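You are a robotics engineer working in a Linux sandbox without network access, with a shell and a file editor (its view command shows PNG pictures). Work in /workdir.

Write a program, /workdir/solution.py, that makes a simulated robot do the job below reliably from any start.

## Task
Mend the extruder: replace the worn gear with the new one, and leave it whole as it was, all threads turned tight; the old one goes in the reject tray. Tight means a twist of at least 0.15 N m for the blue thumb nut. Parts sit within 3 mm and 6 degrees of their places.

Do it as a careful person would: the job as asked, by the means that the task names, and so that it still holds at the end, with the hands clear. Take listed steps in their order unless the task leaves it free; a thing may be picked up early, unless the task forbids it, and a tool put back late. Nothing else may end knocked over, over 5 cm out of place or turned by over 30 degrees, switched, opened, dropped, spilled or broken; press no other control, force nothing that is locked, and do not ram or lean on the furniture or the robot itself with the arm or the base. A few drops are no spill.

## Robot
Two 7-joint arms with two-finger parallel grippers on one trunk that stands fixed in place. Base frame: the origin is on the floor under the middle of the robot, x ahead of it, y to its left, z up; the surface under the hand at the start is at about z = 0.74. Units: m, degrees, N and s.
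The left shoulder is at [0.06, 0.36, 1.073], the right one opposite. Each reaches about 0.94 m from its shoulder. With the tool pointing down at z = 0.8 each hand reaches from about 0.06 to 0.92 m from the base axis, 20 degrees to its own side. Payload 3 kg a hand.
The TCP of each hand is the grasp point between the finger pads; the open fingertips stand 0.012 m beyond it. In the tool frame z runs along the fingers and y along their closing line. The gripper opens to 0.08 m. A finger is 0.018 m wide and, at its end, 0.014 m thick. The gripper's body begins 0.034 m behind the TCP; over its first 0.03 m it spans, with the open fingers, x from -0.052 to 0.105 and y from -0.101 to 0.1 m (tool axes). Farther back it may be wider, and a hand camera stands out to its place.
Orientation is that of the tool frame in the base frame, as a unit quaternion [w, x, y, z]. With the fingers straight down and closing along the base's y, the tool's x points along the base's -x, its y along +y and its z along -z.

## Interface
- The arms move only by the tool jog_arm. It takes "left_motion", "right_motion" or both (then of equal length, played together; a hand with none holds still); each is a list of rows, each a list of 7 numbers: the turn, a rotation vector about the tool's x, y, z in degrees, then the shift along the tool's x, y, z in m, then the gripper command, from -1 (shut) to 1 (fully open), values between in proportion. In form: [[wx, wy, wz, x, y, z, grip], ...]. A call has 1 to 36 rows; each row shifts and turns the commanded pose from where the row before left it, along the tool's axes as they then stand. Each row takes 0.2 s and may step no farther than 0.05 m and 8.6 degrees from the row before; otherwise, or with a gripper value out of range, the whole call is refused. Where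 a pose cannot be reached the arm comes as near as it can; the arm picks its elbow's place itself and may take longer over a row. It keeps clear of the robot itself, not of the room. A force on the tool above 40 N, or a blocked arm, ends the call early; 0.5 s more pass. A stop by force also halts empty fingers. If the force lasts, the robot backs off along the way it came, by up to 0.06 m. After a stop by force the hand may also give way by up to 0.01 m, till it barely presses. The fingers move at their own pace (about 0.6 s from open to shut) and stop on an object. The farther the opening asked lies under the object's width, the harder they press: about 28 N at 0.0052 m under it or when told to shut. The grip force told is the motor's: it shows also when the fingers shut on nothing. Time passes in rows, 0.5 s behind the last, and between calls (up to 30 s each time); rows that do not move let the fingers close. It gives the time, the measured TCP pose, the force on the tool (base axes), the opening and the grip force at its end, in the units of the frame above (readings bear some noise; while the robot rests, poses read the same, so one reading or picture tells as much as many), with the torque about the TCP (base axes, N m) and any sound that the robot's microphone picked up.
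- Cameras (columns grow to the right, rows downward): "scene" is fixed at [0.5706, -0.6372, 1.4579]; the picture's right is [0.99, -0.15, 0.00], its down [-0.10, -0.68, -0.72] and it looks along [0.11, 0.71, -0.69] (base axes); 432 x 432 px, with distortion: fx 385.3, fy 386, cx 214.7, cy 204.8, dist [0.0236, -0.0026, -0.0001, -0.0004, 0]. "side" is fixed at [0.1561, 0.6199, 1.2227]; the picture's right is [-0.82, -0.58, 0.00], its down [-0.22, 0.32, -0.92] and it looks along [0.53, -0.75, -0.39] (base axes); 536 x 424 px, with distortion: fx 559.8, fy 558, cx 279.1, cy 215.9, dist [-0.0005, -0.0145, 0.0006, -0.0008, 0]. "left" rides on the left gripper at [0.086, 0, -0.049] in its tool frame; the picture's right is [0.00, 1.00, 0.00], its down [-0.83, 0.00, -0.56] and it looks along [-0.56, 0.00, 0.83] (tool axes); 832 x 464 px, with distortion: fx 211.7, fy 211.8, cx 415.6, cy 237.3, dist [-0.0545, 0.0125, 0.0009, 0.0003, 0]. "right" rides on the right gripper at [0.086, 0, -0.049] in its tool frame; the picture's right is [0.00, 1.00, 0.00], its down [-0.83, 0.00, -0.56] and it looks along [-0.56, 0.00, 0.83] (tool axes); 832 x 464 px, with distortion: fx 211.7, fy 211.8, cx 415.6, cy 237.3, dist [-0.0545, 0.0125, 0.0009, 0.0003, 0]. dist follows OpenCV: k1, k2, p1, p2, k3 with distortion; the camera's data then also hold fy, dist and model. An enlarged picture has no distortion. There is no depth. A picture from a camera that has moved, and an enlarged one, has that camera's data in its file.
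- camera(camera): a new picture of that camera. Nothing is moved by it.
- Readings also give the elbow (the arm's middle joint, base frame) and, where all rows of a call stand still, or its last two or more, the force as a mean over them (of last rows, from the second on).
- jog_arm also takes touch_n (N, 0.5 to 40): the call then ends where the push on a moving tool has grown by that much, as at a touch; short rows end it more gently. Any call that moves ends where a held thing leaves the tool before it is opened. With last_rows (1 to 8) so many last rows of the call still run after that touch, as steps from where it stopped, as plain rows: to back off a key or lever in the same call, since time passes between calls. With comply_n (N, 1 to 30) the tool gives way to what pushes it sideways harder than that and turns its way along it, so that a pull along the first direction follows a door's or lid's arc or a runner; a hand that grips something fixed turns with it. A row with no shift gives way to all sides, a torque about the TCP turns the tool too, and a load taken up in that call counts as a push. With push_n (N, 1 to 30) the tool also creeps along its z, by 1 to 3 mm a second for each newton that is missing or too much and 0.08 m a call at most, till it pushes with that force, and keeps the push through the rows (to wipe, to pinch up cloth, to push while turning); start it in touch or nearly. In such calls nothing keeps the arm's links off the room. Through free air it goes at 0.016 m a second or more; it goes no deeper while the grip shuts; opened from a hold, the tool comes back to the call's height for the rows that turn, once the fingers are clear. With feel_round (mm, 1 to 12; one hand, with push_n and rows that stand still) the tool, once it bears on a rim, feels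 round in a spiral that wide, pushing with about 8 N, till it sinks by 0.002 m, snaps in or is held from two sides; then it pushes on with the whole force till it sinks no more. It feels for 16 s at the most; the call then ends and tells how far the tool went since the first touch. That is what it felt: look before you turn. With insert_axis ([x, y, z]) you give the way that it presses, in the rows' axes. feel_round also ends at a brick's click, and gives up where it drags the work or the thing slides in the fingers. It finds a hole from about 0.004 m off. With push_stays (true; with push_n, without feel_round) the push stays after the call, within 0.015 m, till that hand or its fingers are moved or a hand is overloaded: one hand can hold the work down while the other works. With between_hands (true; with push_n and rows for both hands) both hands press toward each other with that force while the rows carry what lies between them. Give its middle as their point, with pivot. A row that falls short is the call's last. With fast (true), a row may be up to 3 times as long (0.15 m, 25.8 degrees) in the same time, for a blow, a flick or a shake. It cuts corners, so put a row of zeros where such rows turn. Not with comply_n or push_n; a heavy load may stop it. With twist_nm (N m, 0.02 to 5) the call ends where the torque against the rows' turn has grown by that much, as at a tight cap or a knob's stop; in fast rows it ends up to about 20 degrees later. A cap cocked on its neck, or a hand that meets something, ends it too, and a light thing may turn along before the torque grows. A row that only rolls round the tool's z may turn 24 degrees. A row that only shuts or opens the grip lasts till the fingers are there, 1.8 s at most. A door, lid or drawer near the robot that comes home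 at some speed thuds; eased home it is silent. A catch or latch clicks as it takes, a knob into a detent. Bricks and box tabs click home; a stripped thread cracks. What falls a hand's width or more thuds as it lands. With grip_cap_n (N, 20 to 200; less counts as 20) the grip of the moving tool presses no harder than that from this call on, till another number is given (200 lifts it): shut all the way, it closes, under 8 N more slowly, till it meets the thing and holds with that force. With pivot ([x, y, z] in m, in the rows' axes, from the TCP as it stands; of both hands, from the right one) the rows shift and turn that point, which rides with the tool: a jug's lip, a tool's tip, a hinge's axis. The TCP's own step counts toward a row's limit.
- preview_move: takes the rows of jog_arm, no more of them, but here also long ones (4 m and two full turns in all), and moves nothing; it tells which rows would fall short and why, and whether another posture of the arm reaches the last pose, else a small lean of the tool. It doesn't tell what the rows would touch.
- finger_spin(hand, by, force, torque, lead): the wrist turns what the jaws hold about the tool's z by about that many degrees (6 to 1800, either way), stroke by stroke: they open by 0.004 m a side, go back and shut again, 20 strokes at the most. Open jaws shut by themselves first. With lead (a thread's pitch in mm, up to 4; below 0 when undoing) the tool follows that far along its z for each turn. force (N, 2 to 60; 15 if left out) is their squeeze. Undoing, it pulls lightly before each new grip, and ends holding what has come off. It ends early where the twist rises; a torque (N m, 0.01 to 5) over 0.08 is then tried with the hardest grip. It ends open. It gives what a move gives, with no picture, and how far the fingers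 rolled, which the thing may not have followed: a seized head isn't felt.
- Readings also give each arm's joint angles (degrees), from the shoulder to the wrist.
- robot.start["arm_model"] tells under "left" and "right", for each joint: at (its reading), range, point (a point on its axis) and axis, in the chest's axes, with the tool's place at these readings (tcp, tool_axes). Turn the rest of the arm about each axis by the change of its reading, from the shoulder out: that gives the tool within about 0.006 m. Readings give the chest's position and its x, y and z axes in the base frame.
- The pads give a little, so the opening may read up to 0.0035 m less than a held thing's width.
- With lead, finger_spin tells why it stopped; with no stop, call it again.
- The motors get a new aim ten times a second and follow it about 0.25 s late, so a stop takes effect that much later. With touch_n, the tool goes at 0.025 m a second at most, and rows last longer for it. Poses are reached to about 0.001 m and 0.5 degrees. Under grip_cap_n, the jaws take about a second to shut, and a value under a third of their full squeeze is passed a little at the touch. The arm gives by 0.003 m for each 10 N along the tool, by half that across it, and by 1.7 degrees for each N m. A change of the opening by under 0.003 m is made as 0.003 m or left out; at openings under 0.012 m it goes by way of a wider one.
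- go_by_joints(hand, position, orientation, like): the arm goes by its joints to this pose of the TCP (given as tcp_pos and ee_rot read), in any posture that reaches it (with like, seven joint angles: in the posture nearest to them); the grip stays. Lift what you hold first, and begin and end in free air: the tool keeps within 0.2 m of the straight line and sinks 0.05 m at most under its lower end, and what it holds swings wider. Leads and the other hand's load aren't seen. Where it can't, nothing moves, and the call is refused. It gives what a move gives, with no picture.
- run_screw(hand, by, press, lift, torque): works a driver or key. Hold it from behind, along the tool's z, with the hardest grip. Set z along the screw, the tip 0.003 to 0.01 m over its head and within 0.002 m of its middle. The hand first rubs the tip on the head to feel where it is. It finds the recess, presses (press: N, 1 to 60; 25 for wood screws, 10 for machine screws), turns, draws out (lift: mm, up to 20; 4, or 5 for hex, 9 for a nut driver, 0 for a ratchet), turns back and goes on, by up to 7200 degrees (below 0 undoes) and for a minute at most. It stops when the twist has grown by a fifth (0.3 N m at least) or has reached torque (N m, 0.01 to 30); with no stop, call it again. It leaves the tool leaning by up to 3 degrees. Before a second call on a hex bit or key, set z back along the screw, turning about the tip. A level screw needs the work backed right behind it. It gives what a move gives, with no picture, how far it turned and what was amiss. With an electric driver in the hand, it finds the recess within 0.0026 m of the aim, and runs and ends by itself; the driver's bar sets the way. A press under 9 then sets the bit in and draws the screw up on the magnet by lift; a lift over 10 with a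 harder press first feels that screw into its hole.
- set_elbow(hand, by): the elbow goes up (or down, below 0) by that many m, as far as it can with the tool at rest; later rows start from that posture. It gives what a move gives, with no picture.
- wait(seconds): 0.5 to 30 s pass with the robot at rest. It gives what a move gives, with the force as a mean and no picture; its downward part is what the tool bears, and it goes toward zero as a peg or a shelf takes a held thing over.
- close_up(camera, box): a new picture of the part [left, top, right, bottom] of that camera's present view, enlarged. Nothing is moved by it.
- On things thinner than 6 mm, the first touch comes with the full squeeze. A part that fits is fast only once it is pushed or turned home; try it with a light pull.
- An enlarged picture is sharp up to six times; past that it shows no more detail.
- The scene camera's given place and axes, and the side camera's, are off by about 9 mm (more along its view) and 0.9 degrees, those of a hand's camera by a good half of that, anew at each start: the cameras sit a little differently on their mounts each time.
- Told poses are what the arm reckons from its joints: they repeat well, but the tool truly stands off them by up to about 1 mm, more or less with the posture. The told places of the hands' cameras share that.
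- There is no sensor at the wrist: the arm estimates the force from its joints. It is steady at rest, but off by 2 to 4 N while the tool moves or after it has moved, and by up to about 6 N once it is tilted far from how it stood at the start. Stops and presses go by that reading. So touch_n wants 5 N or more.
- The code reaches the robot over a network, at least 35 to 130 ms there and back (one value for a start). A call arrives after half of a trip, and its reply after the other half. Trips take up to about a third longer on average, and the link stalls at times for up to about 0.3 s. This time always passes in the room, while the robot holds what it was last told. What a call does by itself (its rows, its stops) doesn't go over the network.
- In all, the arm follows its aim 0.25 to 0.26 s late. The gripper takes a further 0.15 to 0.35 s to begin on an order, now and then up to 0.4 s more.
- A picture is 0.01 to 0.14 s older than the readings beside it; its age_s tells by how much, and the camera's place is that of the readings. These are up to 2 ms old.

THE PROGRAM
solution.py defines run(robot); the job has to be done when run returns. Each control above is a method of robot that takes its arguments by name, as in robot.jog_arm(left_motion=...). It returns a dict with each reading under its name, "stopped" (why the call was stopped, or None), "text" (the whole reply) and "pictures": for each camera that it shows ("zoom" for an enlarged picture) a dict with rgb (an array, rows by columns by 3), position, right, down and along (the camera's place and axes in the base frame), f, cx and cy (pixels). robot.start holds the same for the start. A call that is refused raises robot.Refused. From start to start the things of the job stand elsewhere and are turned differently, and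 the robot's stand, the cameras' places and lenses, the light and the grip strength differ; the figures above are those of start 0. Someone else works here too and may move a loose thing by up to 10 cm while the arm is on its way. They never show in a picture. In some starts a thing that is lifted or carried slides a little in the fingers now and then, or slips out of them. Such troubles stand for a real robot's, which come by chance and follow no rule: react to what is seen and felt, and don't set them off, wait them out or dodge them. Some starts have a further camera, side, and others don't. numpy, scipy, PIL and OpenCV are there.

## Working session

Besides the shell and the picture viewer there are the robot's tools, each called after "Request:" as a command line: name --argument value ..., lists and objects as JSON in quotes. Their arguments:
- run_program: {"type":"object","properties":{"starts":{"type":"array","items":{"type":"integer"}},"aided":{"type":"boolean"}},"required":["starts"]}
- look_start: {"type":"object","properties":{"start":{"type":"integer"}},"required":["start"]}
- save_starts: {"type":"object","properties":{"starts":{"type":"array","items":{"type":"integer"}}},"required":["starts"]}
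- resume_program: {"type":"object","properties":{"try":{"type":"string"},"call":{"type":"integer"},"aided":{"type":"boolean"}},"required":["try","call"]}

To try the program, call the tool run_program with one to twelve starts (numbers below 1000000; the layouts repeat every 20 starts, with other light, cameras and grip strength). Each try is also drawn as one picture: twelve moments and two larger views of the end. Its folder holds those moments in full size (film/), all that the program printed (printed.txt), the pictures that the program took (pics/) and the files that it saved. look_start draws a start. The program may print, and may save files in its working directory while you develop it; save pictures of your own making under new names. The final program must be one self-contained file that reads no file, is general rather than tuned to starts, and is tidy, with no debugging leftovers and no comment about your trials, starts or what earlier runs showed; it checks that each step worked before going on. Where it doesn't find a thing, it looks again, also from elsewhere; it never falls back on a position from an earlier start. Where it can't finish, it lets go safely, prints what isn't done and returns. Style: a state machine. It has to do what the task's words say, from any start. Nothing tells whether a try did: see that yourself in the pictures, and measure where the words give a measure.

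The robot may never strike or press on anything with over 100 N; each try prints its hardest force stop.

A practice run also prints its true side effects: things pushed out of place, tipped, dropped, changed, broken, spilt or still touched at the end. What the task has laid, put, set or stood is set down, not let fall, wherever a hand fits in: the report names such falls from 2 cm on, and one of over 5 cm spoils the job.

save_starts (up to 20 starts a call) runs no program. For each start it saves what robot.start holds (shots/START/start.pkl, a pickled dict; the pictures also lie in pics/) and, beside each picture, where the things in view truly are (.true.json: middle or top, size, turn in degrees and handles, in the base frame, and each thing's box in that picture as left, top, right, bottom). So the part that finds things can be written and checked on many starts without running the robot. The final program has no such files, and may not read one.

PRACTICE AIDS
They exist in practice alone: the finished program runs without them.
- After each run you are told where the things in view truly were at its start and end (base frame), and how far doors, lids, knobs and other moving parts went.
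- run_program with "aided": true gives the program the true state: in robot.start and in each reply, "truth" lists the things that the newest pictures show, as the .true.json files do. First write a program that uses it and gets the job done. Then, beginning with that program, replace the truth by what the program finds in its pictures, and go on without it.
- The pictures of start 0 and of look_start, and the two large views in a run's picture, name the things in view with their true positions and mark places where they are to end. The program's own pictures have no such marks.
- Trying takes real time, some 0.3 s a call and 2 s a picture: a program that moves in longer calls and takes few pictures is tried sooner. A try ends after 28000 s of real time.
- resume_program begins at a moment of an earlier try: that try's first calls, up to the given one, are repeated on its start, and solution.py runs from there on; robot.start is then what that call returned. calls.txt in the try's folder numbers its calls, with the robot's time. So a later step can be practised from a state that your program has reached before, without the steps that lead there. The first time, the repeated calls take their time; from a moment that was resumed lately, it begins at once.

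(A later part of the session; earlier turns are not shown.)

Request:
run_program --starts '[0,2,4,6,7,8,11,12,14,15]' --aided true

```text
start 0: the program ran to its end; ended at 2172 s after 877 calls; force stops 2, the hardest at 40 N; side effects: none; picture: runs/025_start0/film.png
truly, at the start (base frame, m): new gear middle [0.693, 0.276, 0.756], turned 31.0 degrees; extruder cover middle [0.685, 0.0, 0.83], turned -90.0 degrees; blue thumb nut middle [0.685, 0.046, 0.841], turned -90.0 degrees; blue thumb nut middle [0.685, -0.046, 0.841], turned -90.0 degrees; feed wheel middle [0.685, 0.0, 0.848], turned -90.0 degrees; worn gear middle [0.685, 0.0, 0.81], turned -90.0 degrees; scrap top [0.615, -0.24, 0.752], turned -90.0 degrees; reject tray middle [0.615, -0.24, 0.76], turned -90.0 degrees; extruder body middle [0.685, 0.0, 0.799], turned -90.0 degrees; extruder parts board middle [0.685, 0.0, 0.748], turned -90.0 degrees
truly, at the end (base frame, m): new gear middle [0.685, -0.001, 0.81], turned 29.0 degrees; ball bearing middle [0.685, -0.001, 0.821], turned -135.0 degrees; extruder cover middle [0.643, 0.0, 0.761], turned 90.0 degrees; blue thumb nut middle [0.663, 0.165, 0.755], turned -120.0 degrees; blue thumb nut middle [0.603, 0.129, 0.755], turned -116.0 degrees; feed wheel middle [0.688, 0.131, 0.755], turned -90.0 degrees; worn gear middle [0.613, -0.239, 0.761], turned 0.0 degrees; scrap top [0.615, -0.239, 0.752], turned -90.0 degrees; reject tray middle [0.615, -0.239, 0.76], turned -90.0 degrees
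PICK_UP: the fingers did not close on the cover
PICK_UP: the cover slipped from the fingers
PICK_UP: the left hand met something on its way
PICK_UP: the left hand does not get to its aim
PICK_UP: the left hand does not get to its aim
PICK_UP: the left hand was stopped in row 1 (left hand): the force on the tool passed its limit at 40 N (the readings are from after the stop); the commanded pose is now the measured one
FIT: the cover slipped from the fingers
PICK_UP: the left hand does not get to its aim
PICK_UP: the left hand does not get to its aim
PICK_UP: the left hand does not get to its aim
PICK_UP: the left hand does not get to its aim
PICK_UP: the left hand does not get to its aim
PICK_UP: the left hand does not get to its aim
PICK_UP: the left hand does not get to its aim
PICK_UP: the left hand does not get to its aim
Not done: the left hand does not get to its aim. Still to do: fit the cover, fit the thumb nut, fit the thumb nut, fit the feed wheel.

start 2: the program ran to its end; ended at 2715 s after 1302 calls; force stops 1, the hardest at 40 N; side effects: none; picture: runs/025_start2/film.png
truly, at the start (base frame, m): new gear middle [0.645, 0.184, 0.756], turned -171.0 degrees; extruder cover middle [0.635, -0.05, 0.83], turned -90.0 degrees; blue thumb nut middle [0.635, -0.004, 0.841], turned -90.0 degrees; blue thumb nut middle [0.635, -0.096, 0.841], turned -90.0 degrees; feed wheel middle [0.635, -0.05, 0.848], turned -90.0 degrees; worn gear middle [0.635, -0.05, 0.81], turned -90.0 degrees; scrap top [0.565, -0.29, 0.752], turned -90.0 degrees; extruder body middle [0.635, -0.05, 0.799], turned -90.0 degrees; reject tray middle [0.565, -0.29, 0.76], turned -90.0 degrees; extruder parts board middle [0.635, -0.05, 0.748], turned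 -90.0 degrees
truly, at the end (base frame, m): new gear middle [0.636, -0.047, 0.81], turned 163.0 degrees; extruder cover middle [0.637, -0.047, 0.83], turned -93.0 degrees; blue thumb nut middle [0.638, -0.002, 0.841], turned -23.0 degrees; blue thumb nut middle [0.634, -0.094, 0.841], turned 98.0 degrees; feed wheel middle [0.636, -0.048, 0.848], turned -119.0 degrees; worn gear middle [0.566, -0.275, 0.761], turned -90.0 degrees; scrap top [0.565, -0.291, 0.752], turned -90.0 degrees; reject tray middle [0.565, -0.291, 0.76], turned -90.0 degrees
PICK_UP: the fingers did not close on the cover
PICK_UP: the right hand met something on its way
PICK_UP: the bearing lies where the hand does not fit
PICK_UP: the cover is not where it was
PICK_UP: the left hand was stopped in row 1 (left hand): the force on the tool passed its limit at 40 N (the readings are from after the stop); the commanded pose is now the measured one
PICK_UP: the thumb nut is in the way and is moved first
PICK_UP: the fingers did not close on the cover
PICK_UP: the left hand met something on its way
PICK_UP: the left hand met something on its way
PICK_UP: the feed wheel is in the way and is moved first
PARK: the feed wheel slipped from the fingers
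PARK: the feed wheel slipped from the fingers
Done: the new gear is in, the extruder is whole and the worn gear is in the reject tray.

start 4: the program ran to its end; ended at 2061 s after 1105 calls; force stops 0; side effects: none; picture: runs/025_start4/film.png
truly, at the start (base frame, m): new gear middle [0.434, 0.259, 0.756], turned 33.0 degrees; extruder cover middle [0.485, 0.1, 0.83], turned -90.0 degrees; blue thumb nut middle [0.485, 0.146, 0.841], turned -90.0 degrees; blue thumb nut middle [0.485, 0.054, 0.841], turned -90.0 degrees; feed wheel middle [0.485, 0.1, 0.848], turned -90.0 degrees; worn gear middle [0.485, 0.1, 0.81], turned -90.0 degrees; scrap top [0.415, -0.14, 0.752], turned -90.0 degrees; extruder leaflet middle [0.812, 0.062, 0.873], turned -94.0 degrees; extruder body middle [0.485, 0.1, 0.799], turned -90.0 degrees; reject tray middle [0.415, -0.14, 0.76], turned -90.0 degrees; extruder parts board middle [0.485, 0.1, 0.748], turned -90.0 degrees
truly, at the end (base frame, m): new gear middle [0.486, 0.104, 0.81], turned 2.0 degrees; extruder cover middle [0.486, 0.104, 0.83], turned 89.0 degrees; blue thumb nut middle [0.486, 0.15, 0.841], turned 107.0 degrees; blue thumb nut middle [0.485, 0.058, 0.841], turned -91.0 degrees; feed wheel middle [0.486, 0.104, 0.848], turned 85.0 degrees; worn gear middle [0.415, -0.143, 0.76], turned -92.0 degrees; scrap top [0.416, -0.141, 0.752], turned -90.0 degrees; yellow cloth middle [0.659, -0.531, 0.761], its own corners [[0.602, -0.595, 0.741], [0.577, -0.528, 0.741], [0.732, -0.54, 0.741], [0.708, -0.645, 0.742]], 24% lying open; reject tray middle [0.416, -0.141, 0.76], turned -90.0 degrees; extruder body middle [0.486, 0.104, 0.799], turned -91.0 degrees
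PICK_UP: the feed wheel is not where it was
PICK_UP: the fingers did not close on the cover
PICK_UP: the fingers did not close on the cover
PICK_UP: the thumb nut is in the way and is moved first
PICK_UP: the fingers did not close on the cover
Done: the new gear is in, the extruder is whole and the worn gear is in the reject tray.

start 6: the program ran to its end; ended at 912 s after 503 calls; force stops 0; side effects: ex wheel on the floor; picture: runs/025_start6/film.png
truly, at the start (base frame, m): new gear middle [0.637, 0.267, 0.756], turned 135.0 degrees; extruder cover middle [0.635, 0.05, 0.83], turned -90.0 degrees; blue thumb nut middle [0.635, 0.096, 0.841], turned -90.0 degrees; blue thumb nut middle [0.635, 0.004, 0.841], turned -90.0 degrees; feed wheel middle [0.635, 0.05, 0.848], turned -90.0 degrees; worn gear middle [0.635, 0.05, 0.81], turned -90.0 degrees; scrap top [0.565, -0.19, 0.752], turned -90.0 degrees; reject tray middle [0.565, -0.19, 0.76], turned -90.0 degrees; extruder body middle [0.635, 0.05, 0.799], turned -90.0 degrees; extruder parts board middle [0.635, 0.05, 0.748], turned -90.0 degrees
truly, at the end (base frame, m): new gear middle [0.637, 0.267, 0.756], turned 135.0 degrees; extruder cover middle [0.635, 0.05, 0.83], turned -90.0 degrees; blue thumb nut middle [0.635, 0.096, 0.841], turned -90.0 degrees; blue thumb nut middle [0.635, 0.004, 0.841], turned -90.0 degrees; feed wheel middle [-1.346, 0.878, 0.015], turned -109.0 degrees; worn gear middle [0.635, 0.05, 0.81], turned -90.0 degrees; scrap top [0.565, -0.19, 0.752], turned -90.0 degrees; reject tray middle [0.565, -0.19, 0.76], turned -90.0 degrees
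Not done: the feed wheel was not found. Still to do: park the feed wheel, park the thumb nut, park the thumb nut, park the cover, park the bearing, reject the worn gear, fit the new gear, fit the bearing, fit the cover, fit the thumb nut, fit the thumb nut, fit the feed wheel.

start 7: the program ran to its end; ended at 1051 s after 550 calls; force stops 0; side effects: ex wheel on the floor; picture: runs/025_start7/film.png
truly, at the start (base frame, m): new gear middle [0.579, 0.307, 0.756], turned -80.0 degrees; extruder cover middle [0.685, 0.05, 0.83], turned -90.0 degrees; blue thumb nut middle [0.685, 0.096, 0.841], turned -90.0 degrees; blue thumb nut middle [0.685, 0.004, 0.841], turned -90.0 degrees; feed wheel middle [0.685, 0.05, 0.848], turned -90.0 degrees; worn gear middle [0.685, 0.05, 0.81], turned -90.0 degrees; scrap top [0.615, -0.19, 0.752], turned -90.0 degrees; reject tray middle [0.615, -0.19, 0.76], turned -90.0 degrees; extruder body middle [0.685, 0.05, 0.799], turned -90.0 degrees; extruder parts board middle [0.685, 0.05, 0.748], turned -90.0 degrees
truly, at the end (base frame, m): new gear middle [0.579, 0.307, 0.756], turned -80.0 degrees; extruder cover middle [0.685, 0.05, 0.83], turned -90.0 degrees; blue thumb nut middle [0.685, 0.096, 0.841], turned -90.0 degrees; blue thumb nut middle [0.685, 0.004, 0.841], turned -90.0 degrees; feed wheel middle [0.138, 0.249, 0.015], turned -163.0 degrees; worn gear middle [0.685, 0.05, 0.81], turned -90.0 degrees; scrap top [0.615, -0.19, 0.752], turned -90.0 degrees; reject tray middle [0.615, -0.19, 0.76], turned -90.0 degrees
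Not done: the feed wheel was not found. Still to do: park the feed wheel, park the thumb nut, park the thumb nut, park the cover, park the bearing, reject the worn gear, fit the new gear, fit the bearing, fit the cover, fit the thumb nut, fit the thumb nut, fit the feed wheel.

start 8: the program ran to its end; ended at 1085 s after 578 calls; force stops 0; side effects: ex wheel on the floor; picture: runs/025_start8/film.png
truly, at the start (base frame, m): new gear middle [0.47, 0.343, 0.756], turned 92.0 degrees; extruder cover middle [0.485, 0.1, 0.83], turned -90.0 degrees; blue thumb nut middle [0.485, 0.146, 0.841], turned -90.0 degrees; blue thumb nut middle [0.485, 0.054, 0.841], turned -90.0 degrees; feed wheel middle [0.485, 0.1, 0.848], turned -90.0 degrees; worn gear middle [0.485, 0.1, 0.81], turned -90.0 degrees; scrap top [0.468, -0.035, 0.752], turned -164.0 degrees; reject tray middle [0.468, -0.035, 0.76], turned -164.0 degrees; extruder body middle [0.485, 0.1, 0.799], turned -90.0 degrees; extruder parts board middle [0.485, 0.1, 0.748], turned -90.0 degrees
truly, at the end (base frame, m): new gear middle [0.47, 0.343, 0.756], turned 92.0 degrees; extruder cover middle [0.485, 0.1, 0.83], turned -90.0 degrees; blue thumb nut middle [0.485, 0.146, 0.841], turned -90.0 degrees; blue thumb nut middle [0.485, 0.054, 0.841], turned -90.0 degrees; feed wheel middle [0.056, 0.236, 0.014], turned -83.0 degrees; worn gear middle [0.485, 0.1, 0.81], turned -90.0 degrees; scrap top [0.468, -0.035, 0.752], turned -163.0 degrees; yellow cloth middle [0.659, -0.531, 0.761], its own corners [[0.602, -0.595, 0.741], [0.577, -0.528, 0.741], [0.732, -0.54, 0.741], [0.708, -0.645, 0.742]], 24% lying open; extruder body middle [0.485, 0.1, 0.799], turned -90.0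 degrees
Not done: the feed wheel was not found. Still to do: park the feed wheel, park the thumb nut, park the thumb nut, park the cover, park the bearing, reject the worn gear, fit the new gear, fit the bearing, fit the cover, fit the thumb nut, fit the thumb nut, fit the feed wheel.

start 11: the program ran to its end; ended at 2025 s after 1049 calls; force stops 0; side effects: none; picture: runs/025_start11/film.png
truly, at the start (base frame, m): new gear middle [0.539, 0.295, 0.756], turned -132.0 degrees; extruder cover middle [0.585, 0.1, 0.83], turned -90.0 degrees; blue thumb nut middle [0.585, 0.146, 0.841], turned -90.0 degrees; blue thumb nut middle [0.585, 0.054, 0.841], turned -90.0 degrees; feed wheel middle [0.585, 0.1, 0.848], turned -90.0 degrees; worn gear middle [0.585, 0.1, 0.81], turned -90.0 degrees; scrap top [0.515, -0.14, 0.752], turned -90.0 degrees; reject tray middle [0.515, -0.14, 0.76], turned -90.0 degrees; extruder body middle [0.585, 0.1, 0.799], turned -90.0 degrees; extruder parts board middle [0.585, 0.1, 0.748], turned -90.0 degrees
truly, at the end (base frame, m): new gear middle [0.585, 0.102, 0.81], turned -106.0 degrees; extruder cover middle [0.585, 0.102, 0.83], turned -92.0 degrees; blue thumb nut middle [0.586, 0.148, 0.841], turned 132.0 degrees; blue thumb nut middle [0.583, 0.056, 0.841], turned 97.0 degrees; feed wheel middle [0.584, 0.102, 0.848], turned -8.0 degrees; worn gear middle [0.518, -0.134, 0.761], turned 178.0 degrees; scrap top [0.515, -0.141, 0.752], turned -90.0 degrees; reject tray middle [0.515, -0.141, 0.76], turned -90.0 degrees
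PICK_UP: the fingers did not close on the cover
Done: the new gear is in, the extruder is whole and the worn gear is in the reject tray.

start 12: the program ran to its end; ended at 966 s after 521 calls; force stops 0; side effects: none; picture: runs/025_start12/film.png
truly, at the start (base frame, m): new gear middle [0.672, 0.179, 0.756], turned 93.0 degrees; extruder cover middle [0.635, 0.0, 0.83], turned -90.0 degrees; blue thumb nut middle [0.635, 0.046, 0.841], turned -90.0 degrees; blue thumb nut middle [0.635, -0.046, 0.841], turned -90.0 degrees; feed wheel middle [0.635, 0.0, 0.848], turned -90.0 degrees; worn gear middle [0.635, 0.0, 0.81], turned -90.0 degrees; scrap top [0.565, -0.24, 0.752], turned -90.0 degrees; reject tray middle [0.565, -0.24, 0.76], turned -90.0 degrees; extruder body middle [0.635, 0.0, 0.799], turned -90.0 degrees; extruder parts board middle [0.635, 0.0, 0.748], turned -90.0 degrees
truly, at the end (base frame, m): new gear middle [0.672, 0.179, 0.756], turned 93.0 degrees; extruder cover middle [0.635, 0.0, 0.83], turned -90.0 degrees; blue thumb nut middle [0.635, 0.046, 0.841], turned -90.0 degrees; blue thumb nut middle [0.635, -0.046, 0.841], turned -90.0 degrees; feed wheel middle [0.639, 0.037, 0.764], turned -89.0 degrees; worn gear middle [0.635, 0.0, 0.81], turned -90.0 degrees; scrap top [0.565, -0.24, 0.752], turned -90.0 degrees; reject tray middle [0.565, -0.24, 0.76], turned -90.0 degrees
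Not done: the feed wheel was not found. Still to do: park the feed wheel, park the thumb nut, park the thumb nut, park the cover, park the bearing, reject the worn gear, fit the new gear, fit the bearing, fit the cover, fit the thumb nut, fit the thumb nut, fit the feed wheel.

start 14: the program ran to its end; ended at 2138 s after 943 calls; force stops 0; side effects: none; picture: runs/025_start14/film.png
truly, at the start (base frame, m): new gear middle [0.661, 0.264, 0.756], turned -45.0 degrees; extruder cover middle [0.685, 0.0, 0.83], turned -90.0 degrees; blue thumb nut middle [0.685, 0.046, 0.841], turned -90.0 degrees; blue thumb nut middle [0.685, -0.046, 0.841], turned -90.0 degrees; feed wheel middle [0.685, 0.0, 0.848], turned -90.0 degrees; worn gear middle [0.685, 0.0, 0.81], turned -90.0 degrees; scrap top [0.615, -0.24, 0.752], turned -90.0 degrees; reject tray middle [0.615, -0.24, 0.76], turned -90.0 degrees; extruder body middle [0.685, 0.0, 0.799], turned -90.0 degrees; extruder parts board middle [0.685, 0.0, 0.748], turned -90.0 degrees
truly, at the end (base frame, m): new gear middle [0.676, 0.189, 0.757], turned 164.0 degrees; ball bearing middle [0.693, 0.129, 0.751], turned 166.0 degrees; extruder cover middle [0.706, 0.29, 0.752], turned 90.0 degrees; blue thumb nut middle [0.757, 0.26, 0.755], turned -120.0 degrees; blue thumb nut middle [0.652, 0.204, 0.755], turned 94.0 degrees; feed wheel middle [0.591, 0.207, 0.755], turned -149.0 degrees; worn gear middle [0.617, -0.24, 0.761], turned -1.0 degrees; scrap top [0.615, -0.24, 0.752], turned -90.0 degrees; reject tray middle [0.615, -0.24, 0.76], turned -90.0 degrees
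PICK_UP: the fingers did not close on the cover
PICK_UP: the fingers did not close on the cover
PICK_UP: the thumb nut is in the way and is moved first
PICK_UP: the fingers did not close on the cover
PICK_UP: the fingers did not close on the cover
PICK_UP: the feed wheel is in the way and is moved first
PICK_UP: the fingers did not close on the cover
PICK_UP: the fingers did not close on the cover
PICK_UP: the fingers did not close on the cover
PICK_UP: the fingers did not close on the cover
PICK_UP: the left hand met something on its way
PICK_UP: the left hand met something on its way
PICK_UP: the left hand met something on its way
PICK_UP: the left hand met something on its way
PICK_UP: the left hand met something on its way
PICK_UP: the left hand met something on its way
PICK_UP: the left hand met something on its way
PICK_UP: the left hand met something on its way
PICK_UP: the left hand met something on its way
Not done: the left hand met something on its way. Still to do: fit the new gear, fit the bearing, fit the cover, fit the thumb nut, fit the thumb nut, fit the feed wheel.

start 15: the program ran to its end; ended at 1557 s after 693 calls; force stops 0; side effects: none; picture: runs/025_start15/film.png
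truly, at the start (base frame, m): new gear middle [0.641, 0.171, 0.756], turned -130.0 degrees; extruder cover middle [0.585, 0.0, 0.83], turned -90.0 degrees; blue thumb nut middle [0.585, 0.046, 0.841], turned -90.0 degrees; blue thumb nut middle [0.585, -0.046, 0.841], turned -90.0 degrees; feed wheel middle [0.585, 0.0, 0.848], turned -90.0 degrees; worn gear middle [0.585, 0.0, 0.81], turned -90.0 degrees; scrap top [0.515, -0.24, 0.752], turned -90.0 degrees; reject tray middle [0.515, -0.24, 0.76], turned -90.0 degrees; extruder body middle [0.585, 0.0, 0.799], turned -90.0 degrees; extruder parts board middle [0.585, 0.0, 0.748], turned -90.0 degrees; extruder leaflet middle [0.878, 0.09, 0.873], turned -86.0 degrees
truly, at the end (base frame, m): new gear middle [0.641, 0.171, 0.756], turned -130.0 degrees; extruder cover middle [0.584, 0.0, 0.83], turned -91.0 degrees; blue thumb nut middle [0.601, 0.041, 0.764], turned -130.0 degrees; blue thumb nut middle [0.498, 0.128, 0.755], turned -121.0 degrees; feed wheel middle [0.582, 0.128, 0.755], turned -90.0 degrees; worn gear middle [0.584, 0.0, 0.81], turned -91.0 degrees; scrap top [0.515, -0.24, 0.752], turned -90.0 degrees; reject tray middle [0.515, -0.24, 0.76], turned -90.0 degrees
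PICK_UP: the thumb nut lies where the hand does not fit
PICK_UP: the thumb nut lies where the hand does not fit
PICK_UP: the thumb nut lies where the hand does not fit
PICK_UP: the thumb nut lies where the hand does not fit
PICK_UP: the thumb nut lies where the hand does not fit
PICK_UP: the thumb nut lies where the hand does not fit
PICK_UP: the thumb nut lies where the hand does not fit
PICK_UP: the thumb nut lies where the hand does not fit
PICK_UP: the thumb nut lies where the hand does not fit
Not done: the thumb nut lies where the hand does not fit. Still to do: park the thumb nut, park the cover, park the bearing, reject the worn gear, fit the new gear, fit the bearing, fit the cover, fit the thumb nut, fit the thumb nut, fit the feed wheel.
```

```bash
cd /workdir && ls && wc -l src/* && cat build.sh && grep STAGED runs/025_*/log.txt | head -60
```

```text
__pycache__
build.sh
bundle.py
dev.py
ds.py
ed.py
ev.sh
ex1.py
ex2.py
ex3.py
geom_old.py
lg.sh
lib0.py
mkresume.py
mont.py
my
pics
pmodel.py
rp.py
runs
s10.py
shots
sl.py
sm.py
smoke.py
solution.py
solution_019.py
src
src_015
src_018
src_021
start0
t1.py
t2.py
t3.py
t4.py
t5.py
tl.py
tr.py
u1.py
u2.py
u3.py
u4.py
u5.py
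u6.py
u7.py
u8.py
u9.py
v1.py
v10.py
v11.py
v12.py
v2.py
v3.py
v4.py
v5.py
v6.py
v7.py
v8.py
v9.py
w1.py
w2.py
w3.py
   482 src/1_geom.py
   213 src/2_hand.py
   327 src/3_bench.py
   761 src/4_job.py
   139 src/9_debug.py
   265 src/geom.py
    31 src/x_drop.py
    48 src/x_drop2.py
    36 src/x_drop3.py
    32 src/x_drop4.py
    30 src/x_probe.py
    17 src/x_resume.py
     5 src/x_stop.py
  2386 total
#!/bin/bash
cd /workdir
if [ "$1" = final ]; then cat src/[1-4]_*.py > solution.py; else cat src/[1-4]_*.py src/9_debug.py $2 > solution.py; fi
python3 -m py_compile solution.py && wc -l solution.py
runs/025_start0/log.txt:!! STAGED cover -29 38 [([-67.0, 55.0, 9.0], 164)]
runs/025_start0/log.txt:!! STAGED cover -56 8 [([-55.0, -37.0, 10.0], 164)]
runs/025_start0/log.txt:!! STAGED bearing 4 77 [([3.0, 77.0, 9.0], 33)]
runs/025_start0/log.txt:!! STAGED worn gear -14 -56 [([-11.0, -136.0, 9.0], 90)]
runs/025_start0/log.txt:!! STAGED new gear -13 83 [([-14.0, 84.0, 8.0], 0)]
runs/025_start0/log.txt:!! STAGED bearing -19 6 [([-21.0, 6.0, 57.0], 2)]
runs/025_start0/log.txt:!! STAGED cover -15 75 [([-106.0, 82.0, 4.0], 0)]
runs/025_start0/log.txt:!! STAGED cover 1 81 [([5.0, 80.0, 58.0], 47)]
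runs/025_start11/log.txt:!! STAGED feed wheel 23 22 [([93.0, 21.0, 7.0], 0)]
runs/025_start11/log.txt:!! STAGED thumb nut 15 96 [([14.0, 95.0, 7.0], 0), ([-82.0, 129.0, 7.0], 0)]
runs/025_start11/log.txt:!! STAGED cover -24 14 [([-59.0, 17.0, 10.0], 169)]
runs/025_start11/log.txt:!! STAGED bearing 0 78 [([0.0, 79.0, 7.0], 30)]
runs/025_start11/log.txt:!! STAGED worn gear -2 -70 [([-5.0, -85.0, 9.0], 90)]
runs/025_start11/log.txt:!! STAGED new gear 7 39 [([112.0, -77.0, 8.0], 180)]
runs/025_start11/log.txt:!! STAGED bearing 10 26 [([11.0, 28.0, 57.0], 0)]
runs/025_start11/log.txt:!! STAGED cover -21 67 [([-77.0, 61.0, 4.0], 0)]
runs/025_start11/log.txt:!! STAGED cover -54 26 [([-51.0, -21.0, 11.0], 23)]
runs/025_start11/log.txt:!! STAGED thumb nut 11 25 [([1.0, 46.0, 93.0], 0), ([13.0, 22.0, 93.0], 0)]
runs/025_start11/log.txt:!! STAGED feed wheel 10 77 [([12.0, 160.0, 6.0], 0)]
runs/025_start12/log.txt:!! STAGED feed wheel -5 69 [([4.0, 37.0, 15.0], 0)]
runs/025_start14/log.txt:!! STAGED feed wheel -4 15 [([-104.0, -17.0, 6.0], 0)]
runs/025_start14/log.txt:!! STAGED thumb nut -12 79 [([-0.0, 45.0, 92.0], 0), ([-12.0, 81.0, 8.0], 21)]
runs/025_start14/log.txt:!! STAGED cover -12 56 [([-94.0, 119.0, 12.0], 146)]
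runs/025_start14/log.txt:!! STAGED cover -52 79 [([-55.0, 78.0, 9.0], 19)]
runs/025_start14/log.txt:!! STAGED bearing 6 32 [([17.0, 12.0, 56.0], 180)]
runs/025_start14/log.txt:!! STAGED worn gear 22 -56 [([67.0, -107.0, 9.0], 90)]
runs/025_start14/log.txt:!! STAGED new gear 6 75 [([-8.0, 189.0, 9.0], 90)]
runs/025_start15/log.txt:!! STAGED thumb nut 18 63 [([17.0, 42.0, 16.0], 0), ([-86.0, 129.0, 7.0], 0)]
runs/025_start2/log.txt:!! STAGED feed wheel 4 51 [([65.0, 134.0, 7.0], 0)]
runs/025_start2/log.txt:!! STAGED cover -70 40 [([-71.0, 41.0, 4.0], 0)]
runs/025_start2/log.txt:!! STAGED cover 0 56 [([-56.0, 56.0, 11.0], 23)]
runs/025_start2/log.txt:!! STAGED worn gear 3 -6 [([127.0, -163.0, 9.0], 90)]
runs/025_start2/log.txt:!! STAGED new gear 2 73 [([0.0, 100.0, 8.0], 180)]
runs/025_start2/log.txt:!! STAGED bearing -6 44 [([-50.0, 36.0, 10.0], 42)]
runs/025_start2/log.txt:!! STAGED cover -45 116 [([-48.0, 90.0, 11.0], 6)]
runs/025_start2/log.txt:!! STAGED cover -19 84 [([-66.0, 43.0, 4.0], 180)]
runs/025_start2/log.txt:!! STAGED thumb nut -16 53 [([-129.0, 39.0, 7.0], 0), ([-78.0, 124.0, 7.0], 0)]
runs/025_start2/log.txt:!! STAGED feed wheel 1 91 [([35.0, 81.0, 12.0], 160)]
runs/025_start4/log.txt:!! STAGED feed wheel 13 28 [([68.0, 22.0, 7.0], 180)]
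runs/025_start4/log.txt:!! STAGED cover -32 38 [([-58.0, 8.0, 11.0], 171)]
runs/025_start4/log.txt:!! STAGED cover -10 67 [([-86.0, 35.0, 4.0], 180)]
runs/025_start4/log.txt:!! STAGED bearing -16 63 [([-15.0, 157.0, 3.0], 0)]
runs/025_start4/log.txt:!! STAGED new gear 14 33 [([14.0, 33.0, 62.0], 0)]
runs/025_start4/log.txt:!! STAGED bearing -14 29 [([-14.0, 30.0, 57.0], 0)]
runs/025_start4/log.txt:!! STAGED cover -59 66 [([-60.0, 42.0, 8.0], 164)]
runs/025_start4/log.txt:!! STAGED cover 0 14 [([-43.0, -60.0, 13.0], 180)]
runs/025_start4/log.txt:!! STAGED thumb nut 12 43 [([1.0, 46.0, 93.0], 0), ([119.0, 25.0, 12.0], 90)]
runs/025_start4/log.txt:!! STAGED feed wheel -10 36 [([-64.0, 37.0, 7.0], 180)]
runs/025_start6/log.txt:!! STAGED feed wheel -3 39 [([-1613.0, 692.0, -733.0], 90)]
runs/025_start7/log.txt:!! STAGED feed wheel -14 6 [([-547.0, 199.0, -733.0], 90)]
runs/025_start8/log.txt:!! STAGED feed wheel -15 9 [([-445.0, 257.0, -733.0], 90)]
```

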